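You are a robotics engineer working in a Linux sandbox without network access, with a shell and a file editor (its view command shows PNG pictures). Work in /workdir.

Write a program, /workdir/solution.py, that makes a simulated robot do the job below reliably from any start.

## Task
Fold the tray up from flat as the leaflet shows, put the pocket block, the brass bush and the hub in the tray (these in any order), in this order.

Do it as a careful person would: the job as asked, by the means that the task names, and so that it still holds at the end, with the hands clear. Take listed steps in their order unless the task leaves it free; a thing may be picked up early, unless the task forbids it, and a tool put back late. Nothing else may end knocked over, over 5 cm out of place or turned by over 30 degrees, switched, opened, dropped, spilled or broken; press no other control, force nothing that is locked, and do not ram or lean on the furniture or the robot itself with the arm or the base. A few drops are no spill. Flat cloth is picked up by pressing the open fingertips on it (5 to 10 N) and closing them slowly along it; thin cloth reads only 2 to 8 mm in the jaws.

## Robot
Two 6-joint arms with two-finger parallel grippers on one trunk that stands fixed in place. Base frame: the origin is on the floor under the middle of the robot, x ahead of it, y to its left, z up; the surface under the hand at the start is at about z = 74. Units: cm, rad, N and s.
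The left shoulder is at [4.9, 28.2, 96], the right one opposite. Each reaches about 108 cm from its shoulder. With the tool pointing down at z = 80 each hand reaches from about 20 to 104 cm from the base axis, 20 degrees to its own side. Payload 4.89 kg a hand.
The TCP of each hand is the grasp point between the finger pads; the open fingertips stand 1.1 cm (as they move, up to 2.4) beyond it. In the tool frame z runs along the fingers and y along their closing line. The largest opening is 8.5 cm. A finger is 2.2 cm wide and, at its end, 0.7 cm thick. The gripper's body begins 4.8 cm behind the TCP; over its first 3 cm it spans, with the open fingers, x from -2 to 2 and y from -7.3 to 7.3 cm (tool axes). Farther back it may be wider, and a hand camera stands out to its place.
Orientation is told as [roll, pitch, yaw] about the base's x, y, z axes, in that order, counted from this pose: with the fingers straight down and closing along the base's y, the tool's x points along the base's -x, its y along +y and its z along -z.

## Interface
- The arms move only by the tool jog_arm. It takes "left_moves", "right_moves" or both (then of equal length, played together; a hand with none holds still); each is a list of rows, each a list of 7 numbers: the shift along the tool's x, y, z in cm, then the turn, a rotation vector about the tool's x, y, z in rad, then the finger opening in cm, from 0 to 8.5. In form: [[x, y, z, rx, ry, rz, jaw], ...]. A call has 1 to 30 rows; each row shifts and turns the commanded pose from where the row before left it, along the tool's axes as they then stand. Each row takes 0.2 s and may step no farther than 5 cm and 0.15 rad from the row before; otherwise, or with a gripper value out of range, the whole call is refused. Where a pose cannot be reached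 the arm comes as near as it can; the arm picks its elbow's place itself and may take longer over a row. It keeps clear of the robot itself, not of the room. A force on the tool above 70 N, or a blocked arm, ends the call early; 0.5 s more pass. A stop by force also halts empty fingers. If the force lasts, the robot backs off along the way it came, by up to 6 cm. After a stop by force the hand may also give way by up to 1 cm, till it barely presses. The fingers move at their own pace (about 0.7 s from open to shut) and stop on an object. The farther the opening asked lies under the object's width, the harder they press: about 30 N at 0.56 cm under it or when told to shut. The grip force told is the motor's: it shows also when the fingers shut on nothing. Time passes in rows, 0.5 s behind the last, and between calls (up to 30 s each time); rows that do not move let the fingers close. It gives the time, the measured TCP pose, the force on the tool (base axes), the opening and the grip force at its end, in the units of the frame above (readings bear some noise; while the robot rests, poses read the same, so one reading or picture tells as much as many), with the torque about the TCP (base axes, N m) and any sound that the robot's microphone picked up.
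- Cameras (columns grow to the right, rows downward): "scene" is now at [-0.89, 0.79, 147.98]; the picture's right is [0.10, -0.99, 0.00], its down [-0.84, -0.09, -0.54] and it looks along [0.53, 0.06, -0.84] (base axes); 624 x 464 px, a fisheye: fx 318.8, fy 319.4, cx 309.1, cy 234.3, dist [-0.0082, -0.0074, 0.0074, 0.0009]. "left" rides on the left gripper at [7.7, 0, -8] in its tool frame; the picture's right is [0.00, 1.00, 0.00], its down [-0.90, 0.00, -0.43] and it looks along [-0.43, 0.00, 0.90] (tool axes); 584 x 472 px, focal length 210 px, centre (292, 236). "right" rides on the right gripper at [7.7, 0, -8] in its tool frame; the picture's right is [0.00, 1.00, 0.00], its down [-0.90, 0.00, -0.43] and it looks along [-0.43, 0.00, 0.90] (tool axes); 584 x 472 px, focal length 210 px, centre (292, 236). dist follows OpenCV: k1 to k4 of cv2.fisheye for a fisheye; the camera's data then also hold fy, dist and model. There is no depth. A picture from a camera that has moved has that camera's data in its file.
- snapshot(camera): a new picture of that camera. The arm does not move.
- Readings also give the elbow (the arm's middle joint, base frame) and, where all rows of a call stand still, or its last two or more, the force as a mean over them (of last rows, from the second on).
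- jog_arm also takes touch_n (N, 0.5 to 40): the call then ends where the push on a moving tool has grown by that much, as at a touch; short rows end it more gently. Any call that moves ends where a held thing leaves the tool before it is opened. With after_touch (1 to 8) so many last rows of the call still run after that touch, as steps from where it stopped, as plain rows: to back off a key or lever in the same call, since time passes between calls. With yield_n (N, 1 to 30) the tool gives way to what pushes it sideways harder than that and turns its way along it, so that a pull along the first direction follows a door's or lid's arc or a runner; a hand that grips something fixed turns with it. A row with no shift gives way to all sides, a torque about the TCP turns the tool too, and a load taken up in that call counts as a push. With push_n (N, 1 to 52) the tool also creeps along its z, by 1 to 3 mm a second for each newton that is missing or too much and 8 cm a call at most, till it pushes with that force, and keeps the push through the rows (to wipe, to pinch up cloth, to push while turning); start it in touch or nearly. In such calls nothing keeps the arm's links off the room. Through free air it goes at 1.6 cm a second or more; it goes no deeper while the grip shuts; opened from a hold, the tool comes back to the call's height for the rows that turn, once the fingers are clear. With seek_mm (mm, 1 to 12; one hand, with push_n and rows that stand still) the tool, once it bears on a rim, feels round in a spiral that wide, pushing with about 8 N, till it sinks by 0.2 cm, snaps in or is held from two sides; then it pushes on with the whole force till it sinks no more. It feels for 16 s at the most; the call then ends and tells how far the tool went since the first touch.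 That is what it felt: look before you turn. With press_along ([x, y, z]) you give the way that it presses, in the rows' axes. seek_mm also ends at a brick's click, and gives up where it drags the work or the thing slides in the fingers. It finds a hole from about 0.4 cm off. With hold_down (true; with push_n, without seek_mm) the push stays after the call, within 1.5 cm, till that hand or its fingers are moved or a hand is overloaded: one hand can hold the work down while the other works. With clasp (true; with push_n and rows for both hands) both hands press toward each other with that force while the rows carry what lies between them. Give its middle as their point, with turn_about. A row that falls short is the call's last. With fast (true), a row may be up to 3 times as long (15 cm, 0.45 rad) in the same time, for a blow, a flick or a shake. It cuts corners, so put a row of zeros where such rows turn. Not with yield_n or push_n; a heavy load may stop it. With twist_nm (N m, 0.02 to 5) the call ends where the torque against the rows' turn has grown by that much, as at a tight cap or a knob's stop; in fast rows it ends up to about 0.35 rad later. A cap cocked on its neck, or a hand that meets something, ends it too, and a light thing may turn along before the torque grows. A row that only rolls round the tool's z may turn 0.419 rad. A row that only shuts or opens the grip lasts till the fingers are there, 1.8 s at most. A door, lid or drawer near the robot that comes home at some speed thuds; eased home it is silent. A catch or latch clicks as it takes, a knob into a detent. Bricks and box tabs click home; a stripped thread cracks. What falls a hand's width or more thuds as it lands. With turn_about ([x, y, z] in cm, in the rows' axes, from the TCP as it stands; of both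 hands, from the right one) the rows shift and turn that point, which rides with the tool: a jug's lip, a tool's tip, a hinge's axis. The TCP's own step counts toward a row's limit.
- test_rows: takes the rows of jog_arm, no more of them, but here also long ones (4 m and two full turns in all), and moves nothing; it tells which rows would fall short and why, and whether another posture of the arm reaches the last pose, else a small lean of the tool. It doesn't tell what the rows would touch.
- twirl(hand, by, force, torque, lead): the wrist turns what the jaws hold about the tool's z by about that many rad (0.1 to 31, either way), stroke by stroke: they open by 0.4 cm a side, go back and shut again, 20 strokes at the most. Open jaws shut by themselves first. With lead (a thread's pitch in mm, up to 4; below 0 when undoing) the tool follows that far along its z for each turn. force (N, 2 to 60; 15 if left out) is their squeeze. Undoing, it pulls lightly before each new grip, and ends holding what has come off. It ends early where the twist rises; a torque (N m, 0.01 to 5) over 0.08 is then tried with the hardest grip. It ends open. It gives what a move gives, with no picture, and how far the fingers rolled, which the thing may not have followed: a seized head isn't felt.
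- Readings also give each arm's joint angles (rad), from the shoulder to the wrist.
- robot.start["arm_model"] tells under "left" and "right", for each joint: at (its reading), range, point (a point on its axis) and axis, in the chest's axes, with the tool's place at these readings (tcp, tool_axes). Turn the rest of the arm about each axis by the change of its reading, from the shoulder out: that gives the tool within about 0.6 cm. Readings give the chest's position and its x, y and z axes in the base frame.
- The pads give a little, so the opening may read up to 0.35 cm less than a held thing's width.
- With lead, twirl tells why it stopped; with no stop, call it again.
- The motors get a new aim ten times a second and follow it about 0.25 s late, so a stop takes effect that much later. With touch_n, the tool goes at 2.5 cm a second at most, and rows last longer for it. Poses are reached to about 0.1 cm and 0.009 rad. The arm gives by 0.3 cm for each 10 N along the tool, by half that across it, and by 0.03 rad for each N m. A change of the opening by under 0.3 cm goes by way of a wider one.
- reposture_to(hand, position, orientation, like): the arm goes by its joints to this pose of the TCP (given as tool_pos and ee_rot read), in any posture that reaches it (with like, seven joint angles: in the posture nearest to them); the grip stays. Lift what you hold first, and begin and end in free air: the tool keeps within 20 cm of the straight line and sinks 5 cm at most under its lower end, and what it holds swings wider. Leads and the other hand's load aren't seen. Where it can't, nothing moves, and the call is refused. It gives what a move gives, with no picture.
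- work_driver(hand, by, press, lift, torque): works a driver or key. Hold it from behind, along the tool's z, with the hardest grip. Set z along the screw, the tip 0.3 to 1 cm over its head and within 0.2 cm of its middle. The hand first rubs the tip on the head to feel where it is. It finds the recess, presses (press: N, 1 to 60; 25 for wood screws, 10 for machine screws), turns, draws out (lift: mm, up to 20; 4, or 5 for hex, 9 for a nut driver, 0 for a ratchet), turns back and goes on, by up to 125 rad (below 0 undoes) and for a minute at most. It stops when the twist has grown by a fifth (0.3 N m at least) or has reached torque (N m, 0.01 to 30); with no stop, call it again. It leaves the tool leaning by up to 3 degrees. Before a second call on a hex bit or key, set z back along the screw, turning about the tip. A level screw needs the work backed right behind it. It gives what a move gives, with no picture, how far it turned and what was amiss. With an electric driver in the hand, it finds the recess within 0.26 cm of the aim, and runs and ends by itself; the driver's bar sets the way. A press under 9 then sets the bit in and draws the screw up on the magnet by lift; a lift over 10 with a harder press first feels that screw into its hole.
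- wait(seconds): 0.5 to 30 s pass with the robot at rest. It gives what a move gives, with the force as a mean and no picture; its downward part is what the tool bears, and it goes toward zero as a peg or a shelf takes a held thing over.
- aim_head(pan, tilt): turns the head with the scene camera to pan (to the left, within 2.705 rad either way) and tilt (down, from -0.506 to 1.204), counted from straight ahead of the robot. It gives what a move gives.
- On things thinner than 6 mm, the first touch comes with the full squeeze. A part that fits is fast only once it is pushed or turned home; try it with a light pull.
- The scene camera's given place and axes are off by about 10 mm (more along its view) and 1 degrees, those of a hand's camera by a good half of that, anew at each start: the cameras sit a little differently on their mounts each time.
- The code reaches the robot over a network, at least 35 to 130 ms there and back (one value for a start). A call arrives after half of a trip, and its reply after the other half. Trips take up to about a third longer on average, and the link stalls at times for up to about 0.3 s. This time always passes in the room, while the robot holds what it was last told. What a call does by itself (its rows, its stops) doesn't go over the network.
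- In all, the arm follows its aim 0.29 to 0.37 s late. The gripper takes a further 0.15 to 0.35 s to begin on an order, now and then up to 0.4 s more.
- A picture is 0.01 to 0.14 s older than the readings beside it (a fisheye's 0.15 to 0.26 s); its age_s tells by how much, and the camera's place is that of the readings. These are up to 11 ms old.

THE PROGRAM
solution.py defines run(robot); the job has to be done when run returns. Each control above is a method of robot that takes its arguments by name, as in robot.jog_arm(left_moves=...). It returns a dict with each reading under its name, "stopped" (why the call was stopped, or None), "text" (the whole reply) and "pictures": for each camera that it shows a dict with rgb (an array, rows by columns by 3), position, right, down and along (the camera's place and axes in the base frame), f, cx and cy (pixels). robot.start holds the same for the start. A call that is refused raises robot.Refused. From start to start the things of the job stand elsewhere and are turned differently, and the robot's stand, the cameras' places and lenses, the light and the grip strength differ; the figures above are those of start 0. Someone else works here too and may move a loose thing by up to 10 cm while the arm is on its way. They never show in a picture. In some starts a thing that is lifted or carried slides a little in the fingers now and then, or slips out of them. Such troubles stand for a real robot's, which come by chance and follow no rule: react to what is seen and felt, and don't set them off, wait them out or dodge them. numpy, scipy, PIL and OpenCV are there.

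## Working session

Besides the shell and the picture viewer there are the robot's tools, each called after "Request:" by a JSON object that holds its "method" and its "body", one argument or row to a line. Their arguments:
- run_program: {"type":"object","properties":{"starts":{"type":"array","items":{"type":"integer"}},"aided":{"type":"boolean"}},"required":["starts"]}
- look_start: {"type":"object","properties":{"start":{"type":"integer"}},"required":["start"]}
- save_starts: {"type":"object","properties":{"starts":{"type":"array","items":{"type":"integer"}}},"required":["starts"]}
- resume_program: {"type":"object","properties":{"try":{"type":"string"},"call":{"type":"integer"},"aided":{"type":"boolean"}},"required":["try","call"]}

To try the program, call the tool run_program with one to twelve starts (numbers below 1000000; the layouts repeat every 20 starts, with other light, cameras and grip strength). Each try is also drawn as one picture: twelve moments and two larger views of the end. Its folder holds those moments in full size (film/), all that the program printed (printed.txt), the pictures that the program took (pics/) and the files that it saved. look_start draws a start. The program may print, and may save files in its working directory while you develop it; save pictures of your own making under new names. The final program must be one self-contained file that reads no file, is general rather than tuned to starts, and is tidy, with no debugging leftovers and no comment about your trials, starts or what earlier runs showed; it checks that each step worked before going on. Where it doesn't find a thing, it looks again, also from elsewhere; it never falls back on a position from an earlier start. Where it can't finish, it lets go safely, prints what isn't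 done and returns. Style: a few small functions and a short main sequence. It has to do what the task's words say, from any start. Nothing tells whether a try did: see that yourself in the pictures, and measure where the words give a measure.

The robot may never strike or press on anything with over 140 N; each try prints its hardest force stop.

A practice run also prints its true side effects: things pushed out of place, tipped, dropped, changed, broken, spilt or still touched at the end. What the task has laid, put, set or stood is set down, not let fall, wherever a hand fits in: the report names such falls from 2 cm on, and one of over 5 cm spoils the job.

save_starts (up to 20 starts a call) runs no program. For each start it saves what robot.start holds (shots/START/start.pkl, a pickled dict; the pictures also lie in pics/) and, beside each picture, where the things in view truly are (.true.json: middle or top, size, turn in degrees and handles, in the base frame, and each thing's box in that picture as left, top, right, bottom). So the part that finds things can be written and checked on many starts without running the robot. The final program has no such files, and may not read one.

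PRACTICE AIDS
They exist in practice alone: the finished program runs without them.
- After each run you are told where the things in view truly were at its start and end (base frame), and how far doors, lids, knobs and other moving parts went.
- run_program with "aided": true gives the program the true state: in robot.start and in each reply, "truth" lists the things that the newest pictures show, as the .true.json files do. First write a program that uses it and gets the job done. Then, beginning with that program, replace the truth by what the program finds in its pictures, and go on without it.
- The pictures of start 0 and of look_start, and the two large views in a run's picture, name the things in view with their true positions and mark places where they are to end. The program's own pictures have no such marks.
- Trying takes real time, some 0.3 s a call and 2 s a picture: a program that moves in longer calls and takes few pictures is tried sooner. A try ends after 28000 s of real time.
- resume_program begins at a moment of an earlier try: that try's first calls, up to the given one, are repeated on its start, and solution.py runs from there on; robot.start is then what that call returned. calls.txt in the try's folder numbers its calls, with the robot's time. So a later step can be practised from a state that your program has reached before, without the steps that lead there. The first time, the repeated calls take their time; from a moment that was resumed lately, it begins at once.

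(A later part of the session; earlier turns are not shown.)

Request:
{"method": "run_program", "body": {
  "starts": [8,19,15,12,13,3],
  "aided": true
}}

```text
start 8: the program ran to its end; ended at 613 s after 300 calls; force stops 0; side effects: none; picture: runs/041_start8/film.png
truly, at the start (base frame, cm): tray middle [52.4, 10.8, 74.1], turned 132.0 degrees; pocket block middle [52.6, 39.0, 75.1], turned -135.0 degrees; tray inside top [52.1, 10.5, 74.3], turned 132.0 degrees; brass bush middle [61.4, -29.1, 75.6], turned -129.0 degrees; hub middle [55.6, -19.4, 75.3], turned 159.0 degrees; tray left back ear middle [54.8, -4.8, 74.1], turned to 0.0 degrees (shut 90.0, open 0.0); tray right front ear middle [50.0, 26.3, 74.1], turned to 0.0 degrees (shut 90.0, open 0.0); tray front wall middle [58.9, 16.6, 74.1], turned to 0.0 degrees (shut 90.0, open 0.0); tray left inner wall middle [65.1, -3.5, 74.1], turned to 0.0 degrees (shut 90.0, open 0.0); tray left wall top middle [63.2, -1.4, 74.1], turned to 0.0 degrees (shut 90.0, open 0.0); tray left outer wall middle [61.3, 0.8, 74.1], turned to 0.0 degrees (shut 90.0, open 0.0); tray right outer wall middle [43.5, 20.8, 74.1], turned to 0.0 degrees (shut 90.0, open 0.0); tray right wall top middle [41.5, 22.9, 74.1], turned to 0.0 degrees (shut 90.0, open 0.0); tray leaflet middle [83.5, 13.7, 87.3], turned -86.0 degrees; tray back wall middle [45.9, 5.0, 74.1], turned to 0.0 degrees (shut 90.0, open 0.0); tray right inner wall middle [39.7, 25.0, 74.1], turned to 0.0 degrees (shut 90.0, open 0.0)
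truly, at the end (base frame, cm): tray middle [52.1, 10.8, 74.1], turned 132.0 degrees; pocket block middle [49.3, 14.0, 75.4], turned -138.0 degrees; tray inside top [51.8, 10.6, 74.3], turned 132.0 degrees; brass bush middle [57.4, 9.9, 75.9], turned -129.0 degrees; hub middle [53.1, 6.4, 75.6], turned 159.0 degrees; tray right wall top middle [45.0, 18.6, 79.2], turned to 94.6 degrees (shut 90.0, open 0.0); tray left back ear middle [56.5, 0.7, 76.6], turned to 89.5 degrees (shut 90.0, open 0.0); tray left wall top middle [59.2, 3.0, 79.2], turned to 91.6 degrees (shut 90.0, open 0.0); tray right outer wall middle [44.8, 18.9, 76.7], turned to 89.4 degrees (shut 90.0, open 0.0); tray right inner wall middle [45.3, 18.3, 76.7], turned to 84.6 degrees (shut 90.0, open 0.0); tray left outer wall middle [59.4, 2.8, 76.7], turned to 89.4 degrees (shut 90.0, open 0.0); tray left inner wall middle [58.9, 3.3, 76.7], turned to 87.6 degrees (shut 90.0, open 0.0); tray right back ear middle [42.4, 16.3, 76.7], turned to 89.5 degrees (shut 90.0, open 0.0); tray back wall middle [47.5, 6.6, 76.7], turned to 88.2 degrees (shut 90.0, open 0.0); tray front wall middle [56.7, 15.0, 76.7], turned to 87.4 degrees (shut 90.0, open 0.0); tray left front ear middle [61.8, 5.4, 76.7], turned to 89.5 degrees (shut 90.0, open 0.0)
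truly, parts that move: tray left back ear turns from 90 (shut) to 0 (open) degrees: 0 at the start, 0 to 153.6 on the way, 89.5 at the end; tray right front ear turns from 90 (shut) to 0 (open) degrees: 0 at the start, -2.4 to 153.2 on the way, 89.5 at the end; tray front wall turns from 90 (shut) to 0 (open) degrees: 0 at the start, 0 to 135.5 on the way, 87.4 at the end; tray left inner wall turns from 90 (shut) to 0 (open) degrees: 0 at the start, 0 to 108 on the way, 87.6 at the end; tray left wall top turns from 90 (shut) to 0 (open) degrees: 0 at the start, 0 to 98.6 on the way, 91.6 at the end; tray left outer wall turns from 90 (shut) to 0 (open) degrees: 0 at the start, -0.1 to 90.5 on the way, 89.4 at the end; tray right outer wall turns from 90 (shut) to 0 (open) degrees: 0 at the start, -0.2 to 90.6 on the way, 89.4 at the end; tray right wall top turns from 90 (shut) to 0 (open) degrees: 0 at the start, 0 to 99.4 on the way, 94.6 at the end
The tray is folded and filled.

start 19: the program ran to its end; ended at 678 s after 350 calls; force stops 2, the hardest at 70 N; side effects: none; picture: runs/041_start19/film.png
truly, at the start (base frame, cm): tray middle [56.0, 0.9, 74.1], turned -116.0 degrees; pocket block middle [65.7, 35.1, 75.1], turned 12.0 degrees; tray inside top [56.3, 0.7, 74.3], turned -116.0 degrees; brass bush middle [44.4, -22.2, 75.6], turned -158.0 degrees; hub middle [71.7, -38.8, 75.3], turned 158.0 degrees; tray left inner wall middle [64.3, 18.1, 74.1], turned to 0.0 degrees (shut 90.0, open 0.0); tray right back ear middle [57.9, -14.8, 74.1], turned to 0.0 degrees (shut 90.0, open 0.0); tray left wall top middle [63.1, 15.5, 74.1], turned to 0.0 degrees (shut 90.0, open 0.0); tray left front ear middle [54.0, 16.5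, 74.1], turned to 0.0 degrees (shut 90.0, open 0.0); tray left outer wall middle [61.8, 12.9, 74.1], turned to 0.0 degrees (shut 90.0, open 0.0); tray right inner wall middle [47.6, -16.4, 74.1], turned to 0.0 degrees (shut 90.0, open 0.0); tray right wall top middle [48.9, -13.8, 74.1], turned to 0.0 degrees (shut 90.0, open 0.0); tray right outer wall middle [50.1, -11.2, 74.1], turned to 0.0 degrees (shut 90.0, open 0.0); tray left back ear middle [69.4, 9.0, 74.1], turned to 0.0 degrees (shut 90.0, open 0.0); tray back wall middle [63.8, -2.9, 74.1], turned to 0.0 degrees (shut 90.0, open 0.0); tray front wall middle [48.1, 4.7, 74.1], turned to 0.0 degrees (shut 90.0, open 0.0)
truly, at the end (base frame, cm): tray middle [56.9, 2.3, 74.1], turned -116.0 degrees; pocket block middle [59.0, 6.2, 75.4], turned -26.0 degrees; tray inside top [57.3, 2.1, 74.3], turned -116.0 degrees; brass bush middle [57.7, -2.9, 75.9], turned -161.0 degrees; hub middle [53.3, -0.8, 75.6], turned 157.0 degrees; tray right wall top middle [52.3, -7.1, 79.2], turned to 92.2 degrees (shut 90.0, open 0.0); tray right back ear middle [55.4, -8.7, 76.6], turned to 89.5 degrees (shut 90.0, open 0.0); tray right outer wall middle [52.1, -7.4, 76.7], turned to 89.4 degrees (shut 90.0, open 0.0); tray left front ear middle [58.4, 13.3, 76.6], turned to 89.5 degrees (shut 90.0, open 0.0); tray right inner wall middle [52.4, -6.8, 76.7], turned to 87.0 degrees (shut 90.0, open 0.0); tray left wall top middle [61.5, 11.8, 79.2], turned to 94.4 degrees (shut 90.0, open 0.0); tray right front ear middle [49.2, -5.6, 76.6], turned to 89.5 degrees (shut 90.0, open 0.0); tray left outer wall middle [61.7, 12.1, 76.7], turned to 89.5 degrees (shut 90.0, open 0.0); tray left inner wall middle [61.4, 11.4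, 76.7], turned to 84.8 degrees (shut 90.0, open 0.0); tray left back ear middle [64.7, 10.2, 76.7], turned to 89.5 degrees (shut 90.0, open 0.0); tray front wall middle [51.4, 5.0, 76.7], turned to 89.9 degrees (shut 90.0, open 0.0)
truly, parts that move: tray left inner wall turns from 90 (shut) to 0 (open) degrees: 0 at the start, 0 to 103.9 on the way, 84.8 at the end; tray right back ear turns from 90 (shut) to 0 (open) degrees: 0 at the start, -4.3 to 150.9 on the way, 89.5 at the end; tray left wall top turns from 90 (shut) to 0 (open) degrees: 0 at the start, -0.2 to 99.4 on the way, 94.4 at the end; tray left front ear turns from 90 (shut) to 0 (open) degrees: 0 at the start, 0 to 151.4 on the way, 89.5 at the end; tray left outer wall turns from 90 (shut) to 0 (open) degrees: 0 at the start, -0.1 to 90.5 on the way, 89.5 at the end; tray right inner wall turns from 90 (shut) to 0 (open) degrees: 0 at the start, -0.2 to 106 on the way, 87 at the end; tray right wall top turns from 90 (shut) to 0 (open) degrees: 0 at the start, -0.3 to 98.7 on the way, 92.2 at the end; tray right outer wall turns from 90 (shut) to 0 (open) degrees: 0 at the start, 0 to 90.6 on the way, 89.4 at the end
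roll over and lock the right end: stopped in row 4 (left hand): the force on the tool passed its limit at 70 N (the readings are from after the stop); the commanded pose is now the measured one
roll over and lock the right end: stopped in row 3 (left hand): the force on the tool passed its limit at 70 N (the readings are from after the stop); the commanded pose is now the measured one
The tray is folded and filled.

start 15: the program ran to its end; ended at 684 s after 342 calls; force stops 0; side effects: none; picture: runs/041_start15/film.png
truly, at the start (base frame, cm): tray middle [50.4, -5.1, 74.1], turned 73.0 degrees; pocket block middle [46.2, 35.0, 75.1], turned -34.0 degrees; tray inside top [50.0, -5.0, 74.3], turned 73.0 degrees; brass bush middle [49.0, -38.9, 75.6], turned 106.0 degrees; hub middle [36.7, -25.8, 75.3], turned 20.0 degrees; tray right wall top middle [55.1, 10.5, 74.1], turned to 0.0 degrees (shut 90.0, open 0.0); tray right inner wall middle [55.9, 13.2, 74.1], turned to 0.0 degrees (shut 90.0, open 0.0); tray right front ear middle [62.4, 5.0, 74.1], turned to 0.0 degrees (shut 90.0, open 0.0); tray right outer wall middle [54.3, 7.7, 74.1], turned to 0.0 degrees (shut 90.0, open 0.0); tray right back ear middle [46.0, 10.0, 74.1], turned to 0.0 degrees (shut 90.0, open 0.0); tray leaflet middle [82.9, -5.2, 87.3], turned -84.0 degrees; tray front wall middle [58.7, -7.6, 74.1], turned to 0.0 degrees (shut 90.0, open 0.0); tray left front ear middle [54.7, -20.2, 74.1], turned to 0.0 degrees (shut 90.0, open 0.0); tray left inner wall middle [44.8, -23.4, 74.1], turned to 0.0 degrees (shut 90.0, open 0.0); tray left wall top middle [45.6, -20.7, 74.1], turned to 0.0 degrees (shut 90.0, open 0.0); tray back wall middle [42.0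, -2.6, 74.1], turned to 0.0 degrees (shut 90.0, open 0.0)
truly, at the end (base frame, cm): tray middle [50.9, -3.8, 74.1], turned 73.0 degrees; pocket block middle [52.4, 0.2, 75.4], turned -17.0 degrees; tray inside top [50.5, -3.7, 74.3], turned 73.0 degrees; brass bush middle [52.7, -8.7, 75.9], turned 106.0 degrees; hub middle [48.0, -7.2, 75.6], turned 30.0 degrees; tray left wall top middle [47.8, -13.8, 79.2], turned to 93.2 degrees (shut 90.0, open 0.0); tray right wall top middle [54.0, 6.3, 79.2], turned to 94.6 degrees (shut 90.0, open 0.0); tray right back ear middle [50.7, 7.3, 76.6], turned to 89.5 degrees (shut 90.0, open 0.0); tray left outer wall middle [47.7, -14.1, 76.7], turned to 89.4 degrees (shut 90.0, open 0.0); tray right outer wall middle [54.1, 6.6, 76.7], turned to 89.4 degrees (shut 90.0, open 0.0); tray left inner wall middle [47.9, -13.5, 76.7], turned to 86.0 degrees (shut 90.0, open 0.0); tray right inner wall middle [53.9, 5.9, 76.7], turned to 84.6 degrees (shut 90.0, open 0.0); tray left back ear middle [44.5, -12.8, 76.6], turned to 89.5 degrees (shut 90.0, open 0.0); tray right front ear middle [57.4, 5.2, 76.7], turned to 89.5 degrees (shut 90.0, open 0.0); tray back wall middle [45.0, -1.9, 76.7], turned to 89.7 degrees (shut 90.0, open 0.0); tray front wall middle [56.9, -5.6, 76.7], turned to 87.2 degrees (shut 90.0, open 0.0)
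truly, parts that move: tray right wall top turns from 90 (shut) to 0 (open) degrees: 0 at the start, 0 to 98.9 on the way, 94.6 at the end; tray right inner wall turns from 90 (shut) to 0 (open) degrees: 0 at the start, 0 to 106.3 on the way, 84.6 at the end; tray right front ear turns from 90 (shut) to 0 (open) degrees: 0 at the start, -0.1 to 151.4 on the way, 89.5 at the end; tray right outer wall turns from 90 (shut) to 0 (open) degrees: 0 at the start, -0.2 to 90.5 on the way, 89.4 at the end; tray right back ear turns from 90 (shut) to 0 (open) degrees: 0 at the start, 0 to 150.8 on the way, 89.5 at the end; tray front wall turns from 90 (shut) to 0 (open) degrees: 0 at the start, 0 to 133.7 on the way, 87.2 at the end; tray left front ear turns from 90 (shut) to 0 (open) degrees: 0 at the start, 0 to 151.4 on the way, 89.5 at the end; tray left inner wall turns from 90 (shut) to 0 (open) degrees: 0 at the start, 0 to 98.8 on the way, 86 at the end
roll over and lock the right end: not done yet
The tray is folded and filled.

start 12: the program ran to its end; ended at 686 s after 334 calls; force stops 0; side effects: none; picture: runs/041_start12/film.png
truly, at the start (base frame, cm): tray middle [51.5, 8.2, 74.1], turned -128.0 degrees; pocket block middle [50.7, 40.1, 75.1], turned 101.0 degrees; tray inside top [51.8, 8.0, 74.3], turned -128.0 degrees; brass bush middle [71.8, -30.7, 75.6], turned -61.0 degrees; hub middle [57.1, -33.4, 75.3], turned -18.0 degrees; tray left inner wall middle [63.4, 23.2, 74.1], turned to 0.0 degrees (shut 90.0, open 0.0); tray left wall top middle [61.6, 21.0, 74.1], turned to 0.0 degrees (shut 90.0, open 0.0); tray left outer wall middle [59.8, 18.7, 74.1], turned to 0.0 degrees (shut 90.0, open 0.0); tray left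 front ear middle [53.0, 23.9, 74.1], turned to 0.0 degrees (shut 90.0, open 0.0); tray leaflet middle [81.0, 13.2, 87.3], turned -95.0 degrees; tray left back ear middle [66.4, 13.2, 74.1], turned to 0.0 degrees (shut 90.0, open 0.0); tray front wall middle [44.7, 13.6, 74.1], turned to 0.0 degrees (shut 90.0, open 0.0); tray back wall middle [58.4, 2.8, 74.1], turned to 0.0 degrees (shut 90.0, open 0.0); duct tape middle [84.0, 58.0, 76.4], turned -90.0 degrees; stapler arm middle [99.5, 37.9, 78.1], turned to -0.0 degrees (shut 0.0, open 9.0); stapler middle [99.5, 38.0, 75.6], turned -96.0 degrees
truly, at the end (base frame, cm): tray middle [52.1, 9.1, 74.1], turned -129.0 degrees; pocket block middle [55.0, 12.3, 75.4], turned 142.0 degrees; tray inside top [52.4, 8.8, 74.3], turned -129.0 degrees; brass bush middle [51.9, 3.9, 75.9], turned -60.0 degrees; hub middle [47.9, 7.2, 75.6], turned -18.0 degrees; tray right wall top middle [45.5, 0.9, 79.2], turned to 91.5 degrees (shut 90.0, open 0.0); tray left front ear middle [56.0, 19.5, 76.6], turned to 89.5 degrees (shut 90.0, open 0.0); tray left wall top middle [58.7, 17.3, 79.2], turned to 95.2 degrees (shut 90.0, open 0.0); tray right outer wall middle [45.3, 0.6, 76.7], turned to 89.4 degrees (shut 90.0, open 0.0); tray right inner wall middle [45.8, 1.2, 76.7], turned to 87.7 degrees (shut 90.0, open 0.0); tray left outer wall middle [58.9, 17.6, 76.7], turned to 89.5 degrees (shut 90.0, open 0.0); tray left inner wall middle [58.5, 17.0, 76.7], turned to 84.0 degrees (shut 90.0, open 0.0); tray right front ear middle [42.8, 3.0, 76.6], turned to 89.5 degrees (shut 90.0, open 0.0); tray front wall middle [47.3, 13.0, 76.7], turned to 89.1 degrees (shut 90.0, open 0.0); tray back wall middle [56.9, 5.2, 76.7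], turned to 89.9 degrees (shut 90.0, open 0.0); duct tape middle [84.0, 58.0, 76.4], turned -90.0 degrees
truly, parts that move: tray left inner wall turns from 90 (shut) to 0 (open) degrees: 0 at the start, 0 to 107.7 on the way, 84 at the end; tray left wall top turns from 90 (shut) to 0 (open) degrees: 0 at the start, 0 to 99.2 on the way, 95.2 at the end; tray left outer wall turns from 90 (shut) to 0 (open) degrees: 0 at the start, -0.2 to 90.5 on the way, 89.5 at the end; tray left front ear turns from 90 (shut) to 0 (open) degrees: 0 at the start, -3.4 to 148.9 on the way, 89.5 at the end; tray left back ear turns from 90 (shut) to 0 (open) degrees: 0 at the start, 0 to 152.8 on the way, 89.5 at the end; tray front wall turns from 90 (shut) to 0 (open) degrees: 0 at the start, 0 to 136.1 on the way, 89.1 at the end; tray back wall turns from 90 (shut) to 0 (open) degrees: 0 at the start, 0 to 131.9 on the way, 89.9 at the end; stapler arm turns from 0 (shut) to 9 (open) degrees: -0 at the start, -0 to -0 on the way, -0 at the end
roll over and lock the right end: not done yet
The tray is folded and filled.

start 13: the program ran to its end; ended at 736 s after 358 calls; force stops 0; side effects: none; picture: runs/041_start13/film.png
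truly, at the start (base frame, cm): tray middle [63.9, -27.5, 74.1], turned -116.0 degrees; pocket block middle [68.1, 22.8, 75.1], turned -86.0 degrees; tray inside top [64.2, -27.7, 74.3], turned -116.0 degrees; brass bush middle [68.9, -56.3, 75.6], turned -178.0 degrees; hub middle [79.9, -38.6, 75.3], turned 92.0 degrees; tray right front ear middle [50.4, -35.6, 74.1], turned to 0.0 degrees (shut 90.0, open 0.0); tray right inner wall middle [55.5, -44.7, 74.1], turned to 0.0 degrees (shut 90.0, open 0.0); tray right wall top middle [56.7, -42.2, 74.1], turned to 0.0 degrees (shut 90.0, open 0.0); tray right outer wall middle [58.0, -39.6, 74.1], turned to 0.0 degrees (shut 90.0, open 0.0); tray left front ear middle [62.0, -11.9, 74.1], turned to 0.0 degrees (shut 90.0, open 0.0); tray right back ear middle [65.8, -43.2, 74.1], turned to 0.0 degrees (shut 90.0, open 0.0); tray front wall middle [56.0, -23.7, 74.1], turned to 0.0 degrees (shut 90.0, open 0.0); tray left inner wall middle [72.3, -10.3, 74.1], turned to 0.0 degrees (shut 90.0, open 0.0); tray left wall top middle [71.0, -12.9, 74.1], turned to 0.0 degrees (shut 90.0, open 0.0); tray left outer wall middle [69.7, -15.5, 74.1], turned to 0.0 degrees (shut 90.0, open 0.0); tray back wall middle [71.7, -31.4, 74.1], turned to 0.0 degrees (shut 90.0, open 0.0)
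truly, at the end (base frame, cm): tray middle [64.4, -26.3, 74.1], turned -116.0 degrees; pocket block middle [66.5, -22.5, 75.4], turned -26.0 degrees; tray inside top [64.8, -26.5, 74.3], turned -116.0 degrees; brass bush middle [65.5, -31.5, 75.9], turned -178.0 degrees; hub middle [60.7, -29.4, 75.6], turned 91.0 degrees; tray right wall top middle [59.8, -35.7, 79.2], turned to 91.1 degrees (shut 90.0, open 0.0); tray right outer wall middle [59.7, -36.0, 76.7], turned to 89.4 degrees (shut 90.0, open 0.0); tray right inner wall middle [60.0, -35.4, 76.7], turned to 88.1 degrees (shut 90.0, open 0.0); tray right front ear middle [56.7, -34.2, 76.6], turned to 89.5 degrees (shut 90.0, open 0.0); tray left front ear middle [65.9, -15.3, 76.6], turned to 89.5 degrees (shut 90.0, open 0.0); tray left wall top middle [69.1, -16.8, 79.2], turned to 94.0 degrees (shut 90.0, open 0.0); tray left outer wall middle [69.2, -16.6, 76.7], turned to 89.5 degrees (shut 90.0, open 0.0); tray left inner wall middle [68.9, -17.2, 76.7], turned to 85.1 degrees (shut 90.0, open 0.0); tray front wall middle [58.9, -23.6, 76.7], turned to 89.4 degrees (shut 90.0, open 0.0); tray left back ear middle [72.2, -18.4, 76.7], turned to 89.5 degrees (shut 90.0, open 0.0); tray back wall middle [70.0, -29.0, 76.7], turned to 88.1 degrees (shut 90.0, open 0.0)
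truly, parts that move: tray right front ear turns from 90 (shut) to 0 (open) degrees: 0 at the start, -0.4 to 150.4 on the way, 89.5 at the end; tray right inner wall turns from 90 (shut) to 0 (open) degrees: 0 at the start, 0 to 108.8 on the way, 88.1 at the end; tray right wall top turns from 90 (shut) to 0 (open) degrees: 0 at the start, -1.2 to 98.6 on the way, 91.1 at the end; tray right outer wall turns from 90 (shut) to 0 (open) degrees: 0 at the start, -0.1 to 90.5 on the way, 89.4 at the end; tray left front ear turns from 90 (shut) to 0 (open) degrees: 0 at the start, -0.4 to 150.4 on the way, 89.5 at the end; tray right back ear turns from 90 (shut) to 0 (open) degrees: 0 at the start, 0 to 152.5 on the way, 89.5 at the end; tray front wall turns from 90 (shut) to 0 (open) degrees: 0 at the start, 0 to 134.3 on the way, 89.4 at the end; tray left inner wall turns from 90 (shut) to 0 (open) degrees: 0 at the start, 0 to 107 on the way, 85.1 at the end
roll over and lock the right end: not done yet
roll over and lock the right end: not done yet
The tray is folded and filled.

start 3: the program ran to its end; ended at 647 s after 313 calls; force stops 0; side effects: none; picture: runs/041_start3/film.png
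truly, at the start (base frame, cm): tray middle [61.4, -7.9, 74.1], turned -113.0 degrees; pocket block middle [72.9, 22.6, 75.1], turned 42.0 degrees; tray inside top [61.8, -8.1, 74.3], turned -113.0 degrees; brass bush middle [56.0, -32.4, 75.6], turned -64.0 degrees; hub middle [56.2, -40.6, 75.3], turned -20.0 degrees; tray left front ear middle [58.5, 7.6, 74.1], turned to 0.0 degrees (shut 90.0, open 0.0); tray right inner wall middle [54.0, -25.6, 74.1], turned to 0.0 degrees (shut 90.0, open 0.0); tray left wall top middle [67.6, 7.1, 74.1], turned to 0.0 degrees (shut 90.0, open 0.0); tray left inner wall middle [68.7, 9.7, 74.1], turned to 0.0 degrees (shut 90.0, open 0.0); tray left outer wall middle [66.5, 4.4, 74.1], turned to 0.0 degrees (shut 90.0, open 0.0); tray right back ear middle [64.2, -23.4, 74.1], turned to 0.0 degrees (shut 90.0, open 0.0); tray right wall top middle [55.1, -23.0, 74.1], turned to 0.0 degrees (shut 90.0, open 0.0); tray front wall middle [53.3, -4.6, 74.1], turned to 0.0 degrees (shut 90.0, open 0.0); tray right outer wall middle [56.2, -20.3, 74.1], turned to 0.0 degrees (shut 90.0, open 0.0); tray left back ear middle [74.4, 1.0, 74.1], turned to 0.0 degrees (shut 90.0, open 0.0); tray right front ear middle [48.4, -16.8, 74.1], turned to 0.0 degrees (shut 90.0, open 0.0)
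truly, at the end (base frame, cm): tray middle [61.9, -7.3, 74.1], turned -113.0 degrees; pocket block middle [64.0, -3.5, 75.4], turned -23.0 degrees; tray inside top [62.2, -7.4, 74.3], turned -113.0 degrees; brass bush middle [63.2, -12.5, 75.9], turned -68.0 degrees; hub middle [58.3, -10.7, 75.6], turned -22.0 degrees; tray right wall top middle [57.8, -17.0, 79.2], turned to 91.1 degrees (shut 90.0, open 0.0); tray right outer wall middle [57.7, -17.3, 76.7], turned to 89.4 degrees (shut 90.0, open 0.0); tray right back ear middle [61.0, -18.3, 76.6], turned to 89.5 degrees (shut 90.0, open 0.0); tray right inner wall middle [57.9, -16.6, 76.7], turned to 88.1 degrees (shut 90.0, open 0.0); tray right front ear middle [54.7, -15.7, 76.5], turned to 89.5 degrees (shut 90.0, open 0.0); tray left wall top middle [65.9, 2.4, 79.2], turned to 95.1 degrees (shut 90.0, open 0.0); tray left outer wall middle [66.1, 2.7, 76.7], turned to 89.5 degrees (shut 90.0, open 0.0); tray left inner wall middle [65.8, 2.1, 76.7], turned to 84.0 degrees (shut 90.0, open 0.0); tray left back ear middle [69.1, 1.1, 76.6], turned to 89.5 degrees (shut 90.0, open 0.0); tray front wall middle [56.2, -4.9, 76.7], turned to 91.0 degrees (shut 90.0, open 0.0); tray back wall middle [67.6, -9.7, 76.7], turned to 89.0 degrees (shut 90.0, open 0.0)
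truly, parts that move: tray left front ear turns from 90 (shut) to 0 (open) degrees: 0 at the start, -1.2 to 151.7 on the way, 89.5 at the end; tray right inner wall turns from 90 (shut) to 0 (open) degrees: 0 at the start, 0 to 108.2 on the way, 88.1 at the end; tray left wall top turns from 90 (shut) to 0 (open) degrees: 0 at the start, -0.1 to 99.4 on the way, 95.1 at the end; tray left inner wall turns from 90 (shut) to 0 (open) degrees: 0 at the start, 0 to 99.8 on the way, 84 at the end; tray left outer wall turns from 90 (shut) to 0 (open) degrees: 0 at the start, -0.1 to 90.6 on the way, 89.5 at the end; tray right back ear turns from 90 (shut) to 0 (open) degrees: 0 at the start, 0 to 148.1 on the way, 89.5 at the end; tray right wall top turns from 90 (shut) to 0 (open) degrees: 0 at the start, 0 to 98.7 on the way, 91.1 at the end; tray front wall turns from 90 (shut) to 0 (open) degrees: 0 at the start, 0 to 134.8 on the way, 91 at the end
put the hub in the tray: the fingers missed the hub
The tray is folded and filled.
```

```bash
cd /workdir && ls && ls runs | tail -20 && wc -l src/*.py && cat dev/build.sh
```

```text
__pycache__
dev
mine
pics
runs
shots
solution.py
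src
start0
truth_tab.py
032_start12
032_start13
032_start15
032_start19
032_start7
032_start8
033_start7
034_start7
035_start7
036_start7
037_start7
038_start7
039_start7
040_start7
041_start12
041_start13
041_start15
041_start19
041_start3
041_start8
  204 src/a_base.py
  139 src/b_parts.py
  309 src/b_see.py
  211 src/c_fold.py
  150 src/d_carry.py
  172 src/e_main.py
   43 src/t1.py
   12 src/t2.py
   17 src/x1.py
   20 src/x_exp.py
   33 src/z_aid.py
   53 src/z_log.py
 1363 total
#!/bin/bash
cd /workdir/src; cat a_base.py b_see.py b_parts.py c_fold.py d_carry.py e_main.py "$@" > ../solution.py; python -m py_compile ../solution.py && wc -l ../solution.py; python -m pyflakes ../solution.py 2>/dev/null
```

```bash
cd /workdir && cat src/a_base.py src/c_fold.py
```

```text
"""Fold a one-piece card tray up from flat, then put a block, a bush and a hub in it.

Lengths are in cm and angles in degrees. The tray's frame lies on the table under the middle
of its floor: X points away from the robot, Y along the tray to the left, Z up.
"""
import cv2
import numpy as np
from scipy.optimize import least_squares
from scipy.spatial.transform import Rotation

HANDS = ("left", "right")
SIDE = {"left": 1, "right": -1}
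OTHER = {"left": "right", "right": "left"}
DOWN = np.diag([-1.0, 1.0, -1.0])
UP = np.array([0.0, 0.0, 1.0])
LEVEL = np.eye(3)
HALF_FINGER = 1.1
TABLE = 74.0  # about; the true height is felt
CLEAR = 15.0  # fingertip height for looking and for travel
TRIES = 4


class Trouble(Exception):
    """A step did not go as it should."""


def sind(angle):
    return np.sin(np.radians(angle))


def cosd(angle):
    return np.cos(np.radians(angle))


def rot(axis, angle):
    return Rotation.from_euler(axis, angle, degrees=True).as_matrix()


def finger_reach(jaw):
    """How far the fingertips stand beyond the TCP at this opening."""
    return np.interp(jaw, [0, 2.07, 4, 5.46, 7.06, 8.5], [2.38, 2.40, 2.25, 2.01, 1.61, 1.08])


def between(*keys, n=5):
    """n even steps from each key to the next."""
    keys = np.array(keys, float)
    return [a + (b - a) * i / n for a, b in zip(keys, keys[1:]) for i in range(1, n + 1)]


# ---------------------------------------------------------------- the arms

class Arms:
    """Drives the hands through poses (position, rotation, opening) given in the base frame."""

    def __init__(self, robot):
        self.robot = robot
        self.reply = robot.start
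        self.aim = {hand: (*self.pose(hand), min(self.width(hand), 8.5)) for hand in HANDS}
        self.base = {hand: np.add(robot.start["chest position"], robot.start["arm_model"][hand]["point"][0])
                     for hand in HANDS}
        self.clicks = 0

    def pose(self, hand):
        turn = Rotation.from_euler("xyz", self.reply[hand + "_ee_rot"]).as_matrix()
        return np.array(self.reply[hand + "_tool_pos"], float), turn @ DOWN

    def force(self, hand):
        return np.array(self.reply[hand + "_ft_force"], float)

    def width(self, hand):
        return max(self.reply[hand + "_width"], 0.0)

    def fingertip(self, hand):
        position, turn = self.pose(hand)
        return position + turn[:, 2] * finger_reach(self.width(hand))

    def shifted(self, hand, shift, jaw=None):
        position, turn, opening = self.aim[hand]
        return position + shift, turn, opening if jaw is None else jaw

    def within_reach(self, hand, pose):
        """The pose, leaned about the fingertips toward the arm's base if the arm is too short."""
        position, turn, jaw = pose
        tip = position + turn[:, 2] * finger_reach(jaw)
        axis = np.cross(UP, self.base[hand] - tip)
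        tilt = Rotation.from_rotvec(axis / np.linalg.norm(axis) * 0.5, degrees=True).as_matrix()
        for _ in range(60):
            x, y, z = position - 24.2 * turn[:, 2] - self.base[hand]  # the wrist
            if np.hypot(np.sqrt(max(x * x + y * y - 13.3 ** 2, 0)) - 10, z) < 79.5:
                break
            turn = tilt @ turn
            position = tip - turn[:, 2] * finger_reach(jaw)
        return position, turn, jaw

    def routes(self, paths):
        """Each hand's pose or list of poses as a list of poses that it can reach."""
        return {hand: [self.within_reach(hand, pose) for pose in (path if isinstance(path, list) else [path])]
                for hand, path in paths.items()}

    def plan(self, paths, step, rows):
        """Cut the hands' paths into equally many short steps."""
        track = {hand: [self.aim[hand]] for hand in paths}
        for k in range(max(map(len, paths.values()))):
            legs = {}
            for hand, path in paths.items():
                start, goal = track[hand][-1], path[min(k, len(path) - 1)]
                legs[hand] = (start, goal[0] - start[0],
                              Rotation.from_matrix(start[1].T @ goal[1]).as_rotvec(), goal[2])
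            n = int(np.ceil(max(max(np.linalg.norm(shift) / step, np.linalg.norm(turn) / 0.14, rows)
                                for _, shift, turn, _ in legs.values())))
            for hand, (start, shift, turn, jaw) in legs.items():
                track[hand] += [(start[0] + shift * i / n,
                                 start[1] @ Rotation.from_rotvec(turn * i / n).as_matrix(), jaw)
                                for i in range(1, n + 1)]
        return {hand: poses[1:] for hand, poses in track.items()}

    def jog(self, track, **options):
        """One call through these short steps; returns why it stopped early, if it did."""
        moves = {}
        for hand, poses in track.items():
            moves[hand + "_moves"] = [
                [*map(float, a[1].T @ (b[0] - a[0])),
                 *map(float, Rotation.from_matrix(a[1].T @ b[1]).as_rotvec()), float(b[2])]
                for a, b in zip([self.aim[hand]] + poses, poses)]
        try:
            self.reply = self.robot.jog_arm(**moves, **options)
        except self.robot.Refused as refusal:
            raise Trouble(str(refusal)) from refusal
        self.clicks += sum(line.count("click") for line in self.reply["text"].splitlines()
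                           if line.startswith("heard"))
        self.aim.update({hand: poses[-1] for hand, poses in track.items()})
        for hand in HANDS:
            if self.reply["stopped"] or f"{hand} hand out of reach" in self.reply["text"]:
                self.aim[hand] = (*self.pose(hand), self.aim[hand][2])
        return self.reply["stopped"]

    def move(self, paths, step=4.0, rows=1, carrying=False):
        """Follow a pose or a list of poses with each hand named."""
        idle = {hand: [self.aim[hand]] for hand in HANDS if hand not in paths}
        track = self.plan(self.routes(paths), step, rows)
        stops = 0
        while any(track.values()):
            stopped = self.jog({hand: poses[:30] for hand, poses in track.items()})
            if not stopped:
                track = {hand: poses[30:] for hand, poses in track.items()}
                continue
            stops += 1
            if carrying or "left the tool" not in stopped or stops > 4:
                raise Trouble(stopped)
            # Card sliding out between the fingers ends a call too, and a hand that holds the
            # tray down loses its pressure by that: restore it and carry on from the same row.
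            row = int(stopped.split("row")[1].split()[0])
            rest = {hand: poses[min(row, len(poses)) - 1:] for hand, poses in track.items()}
            track = self.plan({**idle, **rest}, step, 1)

    def travel(self, paths, carrying=False):
        """Move through free air, then take out what error the last pose was reached with."""
        paths = self.routes(paths)
        for slack in (0.6, 2.0):
            self.move({hand: path + path[-1:] for hand, path in paths.items()}, carrying=carrying)
            for hand in paths:
                self.aim[hand] = (self.pose(hand)[0], *self.aim[hand][1:])
            paths = {hand: path[-1:] for hand, path in paths.items()
                     if np.linalg.norm(self.aim[hand][0] - path[-1][0]) > slack}
            if not paths:
                return
        raise Trouble("a hand did not get where it was sent")

    def lower(self, hand, depth, force=5, step=0.2):
        """Creep down until something pushes back; tells whether something did."""
        track = self.plan({hand: [self.shifted(hand, -depth * UP)]}, max(step, depth / 29), 1)
        stopped = self.jog(track, touch_n=force)
        if stopped and "left the tool" in stopped:
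            raise Trouble(stopped)
        return bool(stopped)

    def lean_on(self, hand, wanted):
        """Adjust a hand that is in contact until it feels the wanted force."""
        for _ in range(2):
            error = np.clip((self.force(hand) - wanted) / [40, 40, 24], -1, 1)
            self.move({hand: [self.shifted(hand, error)] * 4})


class Frame:
    """A place and a heading on the table."""

    def __init__(self, origin, yaw):
        self.origin, self.yaw = np.array(origin, float), yaw

    @property
    def axes(self):
        return rot("z", self.yaw)

    def world(self, point):
        return self.origin + np.asarray(point, float) @ self.axes.T

    def local(self, point):
        return (np.asarray(point, float) - self.origin) @ self.axes

    def tip(self, point, turn=LEVEL, jaw=0.0, spot=(0, 0)):
        """The pose that puts a spot (tool x, y) of the fingertips' end at a point."""
        turn = self.axes @ turn @ DOWN
        return self.world(point) - turn @ [*spot, finger_reach(jaw)], turn, jaw



# ---------------------------------------------------------------- folding moves

def crosswise(hand):
    """The tool turned to close across the tray, its camera toward the hand's own end."""
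    return rot("z", -90 * SIDE[hand])


def post(tray, hand):
    """Where a hand waits and looks down on its half of the tray."""
    return tray.tip([3, 12 * SIDE[hand], CLEAR])


def parked(tray, hand):
    """Where a hand is out of the other's way and out of the head's view of the tray."""
    return Frame([50, tray.origin[1] + 36 * SIDE[hand], tray.origin[2]], 0).tip([0, 0, 22], jaw=8.5)


def rise(arms, tray, hand):
    """Lift a hand straight out of the work, first opening it if it pinches something."""
    if 0.4 < arms.width(hand) < 4 and arms.aim[hand][2] < 4:
        arms.move({hand: arms.shifted(hand, 0, 4.5)}, rows=5)
    lift = CLEAR - 3 - tray.local(arms.fingertip(hand))[2]
    if lift > 0:
        arms.move({hand: [arms.shifted(hand, UP * min(lift, 2.5)), arms.shifted(hand, UP * lift)]}, rows=2)


def withdraw(arms, tray, *hands):
    for hand in hands:
        rise(arms, tray, hand)
    arms.travel({hand: post(tray, hand) for hand in hands})


def hold_floor(arms, eyes, hand, spot, brace=(0, 0), load=30):
    """Pin the floor to the table with shut fingers that lean out of the other hand's way."""
    tray = eyes.tray

    def at(z):
        return tray.tip([*spot, z], rot("x", -28 * SIDE[hand]), spot=(0, 0.5 * SIDE[hand]))
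    arms.travel({hand: at(9)})
    eyes.check_tray(OTHER[hand])
    arms.travel({hand: at(1.5)})
    arms.move({hand: at(-0.5)}, rows=5)
    arms.lean_on(hand, tray.axes @ [-brace[0], -brace[1], load])
    eyes.check_tray(OTHER[hand])


def on_ears(tray, hand, z, jaw=6.5):
    """The pose with a fingertip over each of the two folded ears at the hand's end."""
    return tray.tip([0, 10.7 * SIDE[hand], z], crosswise(hand), jaw)


def hold_ears(arms, eyes, hand):
    """Press lightly on the ears at the hand's end, which stands both walls upright."""
    tray = eyes.tray
    arms.travel({hand: on_ears(tray, hand, 9, 8.5)})
    eyes.check_tray(OTHER[hand])
    arms.travel({hand: on_ears(tray, hand, 6.2, 8.5)})
    arms.move({hand: [on_ears(tray, hand, *key)
                      for key in ((5.2, 8.5), (4.95, 7.8), (4.7, 7.1), (4.45, 6.4), (4.35, 5.8))]}, rows=3)
    arms.move({hand: on_ears(tray, hand, 4.5)}, rows=4)
    eyes.check_tray(OTHER[hand])


def prise(arms, hand, at, outward, length, push, angle):
    """Lift a flat panel by friction on its edge; it stays up far enough for a fingertip.

    at(u, z) is the pose with the finger's face u outside the hinge and its tip at height z.
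    """
    skim = 0.07  # a fingertip that drags on the table chatters
    arms.travel({hand: [at(length + 0.7, z) for z in (11, 1.0)]})
    for force in (push, push + 1, push + 2):
        arms.travel({hand: at(length + 0.7, 0.2)})
        u = length - force / 35
        arms.move({hand: [at(length + 0.5, skim), at(length + 0.1, skim), at(u, skim)]}, rows=3)
        u += np.clip((arms.force(hand) @ outward - force) / 28, -0.4, 0.4)
        arms.move({hand: at(u, skim)}, rows=2)
        arms.move({hand: [at(u * cosd(a), (u + 0.15) * sind(a)) for a in np.linspace(0, angle, 6)[1:]]})
        bearing = arms.force(hand) @ (outward * cosd(angle) + UP * sind(angle))
        back = [at(length * cosd(a) + 0.5, length * sind(a)) for a in (angle - 8, angle - 20)]
        arms.move({hand: back + [at(length + 0.5, 1.5), at(length + 0.45, 0.65)]})
        if bearing > 1.5:
            return


def fold_wall(arms, tray, hand, d):
    """Fold the front (d = -1) or back (d = 1) wall far past upright, as it springs back."""
    def at(u, z, y=0):
        return tray.tip([d * (6.17 + u), y * SIDE[hand], z], spot=(HALF_FINGER * d, 0))

    def behind(angle, y):
        return at(3.9 * cosd(angle), 3.9 * sind(angle), y)

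    if tray.angle["wall", d] < 15:
        prise(arms, hand, at, d * tray.axes[:, 0], 5.05, 15, 50)
    else:
        arms.travel({hand: [at(5.7, 11), at(5.7, 0.65)]})
    arms.move({hand: [at(5.05 * cosd(a) + 0.15 * sind(a) - 0.25, 5.05 * sind(a) - 1.1)
                      for a in range(20, 86, 5)]})
    arms.move({hand: [behind(a, np.interp(a, [90, 115], [0, 6])) for a in np.linspace(90, 134, 12)]})
    arms.robot.wait(seconds=10)
    arms.move({hand: [behind(a, 6) for a in range(134, 59, -10)] + [at(2.5, 9, 6)]})


def fold_ear(arms, tray, hand, d):
    """Sweep the front or back ear at the hand's end into the tray, again well past square."""
    s = SIDE[hand]

    def behind(angle, z=1.5):
        along = np.array([-d * sind(angle), s * cosd(angle)])
        ahead = np.array([-d * cosd(angle), -s * sind(angle)])
        finger = 0.15 + np.abs(ahead) @ [HALF_FINGER, 0.65]
        return tray.tip([*([6.6 * d, 10.5 * s] + 4 * along - finger * ahead), z])

    arms.travel({hand: [tray.tip([10 * d, 14.3 * s, z]) for z in (8, 1.5)]})
    arms.move({hand: [behind(a) for a in np.linspace(-10, 150, 24)]}, step=0.9)
    arms.robot.wait(seconds=10)
    arms.move({hand: [behind(a) for a in np.linspace(150, 55, 10)] + [behind(55, 8)]})


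def on_flap(outer, top, inner, r, off=0.15):
    """The point (outward from the floor's end, up) at r along the end flap's inner wall.

    outer and top are the angles of the first two hinges, inner is the inner wall's own slope,
    and off is the distance from its middle toward the side that fingers push on.
    """
    return np.array([5.1 * cosd(outer) + 0.65 * cosd(outer + top) + r * cosd(inner) + off * sind(inner),
                     5.1 * sind(outer) + 0.65 * sind(outer + top) + r * sind(inner) - off * cosd(inner) + 0.15])


def stand_flap(arms, tray, hand):
    """Raise the end flap against the ears; let go, it stays about half way up."""
    s = SIDE[hand]

    def at(u, z):
        return tray.tip([0, s * (16.6 + u), z], crosswise(hand), spot=(-HALF_FINGER, 0))

    def under(outer, top, inner):
        u, z = (on_flap(outer, top, inner, 4.8) - [0.15, 1.2] if inner < 90
                else on_flap(outer, top, inner, 3.6, 0.05))
        return at(u - 5.75, z)

    if tray.angle["inner", s] + 2 * tray.angle["outer", s] < 15:
        prise(arms, hand, at, s * tray.axes[:, 1], 4.9, 13, 58)
    else:
        arms.travel({hand: [at(5.7, 11), at(5.7, 0.65)]})
    keys = [(0, 0, 24), (8, 5, 52), (45, 5, 90), (90, 8, 133)]
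    arms.move({hand: [under(*key) for key in between(*keys)]}, rows=2)
    arms.robot.wait(seconds=10)
    arms.move({hand: [under(*key) for key in between(keys[3], keys[2])] + [at(0, 8)]})


def crease_flap(arms, tray, hand):
    """Roll the flap over the ears, pressing close to its top strip so that this hinge gives."""
    s = SIDE[hand]

    def at(point, lean=0):
        turn = rot("x", -s * lean) @ crosswise(hand)
        return tray.tip([0, s * (10.85 + point[0]), point[1]], turn, spot=(-HALF_FINGER, 0))

    def on(outer, top, inner, lean=0, push=0):
        return at(on_flap(outer, top, inner, 1.2, 0.15 - push), lean)

    keys = [(40, 3, 65, 22, 0), (65, 5, 93, 10, 0), (90, 8, 124, 0, 0.1),
            (90, 25, 150, 0, 0.35), (90, 50, 180, 0, 0.4)]
    arms.travel({hand: [at([9.5, 13]), at([9.5, 7], 10), at([7.5, 6], 22)]})
    arms.move({hand: [on(*key) for key in [keys[0]] + between(*keys)]})
    for top, depth, lean in ((70, 0.5, 0), (90, 0.7, 0), (100, 0.7, -10)):
        arms.move({hand: at(on_flap(90, top, 180 - lean, 1.2) - [0, depth], lean)}, rows=4)
    arms.robot.wait(seconds=3)
    arms.move({hand: [on(89, 90, 200), on(80, 65, 175), on(60, 50, 145), at([3, 9])]}, rows=2)


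def astride(tray, hand, u, z, jaw):
    """The pose astride the end wall, with the inner finger's face u outside the floor's end."""
    s = SIDE[hand]
    return tray.tip([0, s * (10.85 + u), z], jaw=jaw, spot=(0, -s * jaw / 2))


def hook_flap(arms, tray, hand):
    """Hook the inner wall down into the tray with one finger, the other behind the outer wall."""
    keys = [(40, 50, 115), (55, 55, 140), (85, 80, 200)]
    arms.travel({hand: astride(tray, hand, 2, 11, 6.5)})
    arms.move({hand: [astride(tray, hand, *on_flap(*key, 3.4), 6.5) for key in [keys[0]] + between(*keys)]})
    u, z = on_flap(90, 80, 203, 3.4)
    arms.move({hand: [astride(tray, hand, u, z, jaw) for jaw in (5.8, 5.0, 0.2 - u)]}, rows=2)
    for u, z in ((-3.45, 3.5), (-2.95, 2.8), (-2.9, 1.7), (-2.9, 0.7)):
        arms.move({hand: astride(tray, hand, u, z, 0.15 - u)}, rows=3)


def pinch_flap(arms, tray, hand):
    """Pinch the inner wall to the outer one and draw it down, so that its tabs dip into the slots."""
    for u, z in ((-2.3, 0.8), (-1.7, 0.9), (-1.2, 0.95), (-0.7, 0.95)):
        arms.move({hand: astride(tray, hand, u, z, 0.15 - u)}, rows=3)
    arms.move({hand: arms.shifted(hand, 0, 0.0)}, rows=4)
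    arms.move({hand: arms.shifted(hand, 0, 0.75)}, rows=4)
    arms.move({hand: arms.shifted(hand, -0.9 * UP)}, rows=5)
    arms.move({hand: [arms.shifted(hand, 0.4 * UP, 1.3), arms.shifted(hand, 0.9 * UP, 4.0),
                      arms.shifted(hand, 9 * UP, 4.0)]}, rows=4)


def seat_flap(arms, tray, hand):
    """Press the end wall's top to drive its tabs into the slots; returns how high it then stands."""
    def at(z):
        return tray.tip([0, 10.3 * SIDE[hand], z], crosswise(hand))
    arms.travel({hand: [at(9), at(6.2)]})
    arms.move({hand: [at(z) for z in (5.2, 4.9, 4.6, 4.3, 4.0)]}, rows=3)
    height = tray.local(arms.fingertip(hand))[2] if arms.force(hand)[2] > 20 else np.inf
    arms.move({hand: at(9)}, rows=3)
    return height
```

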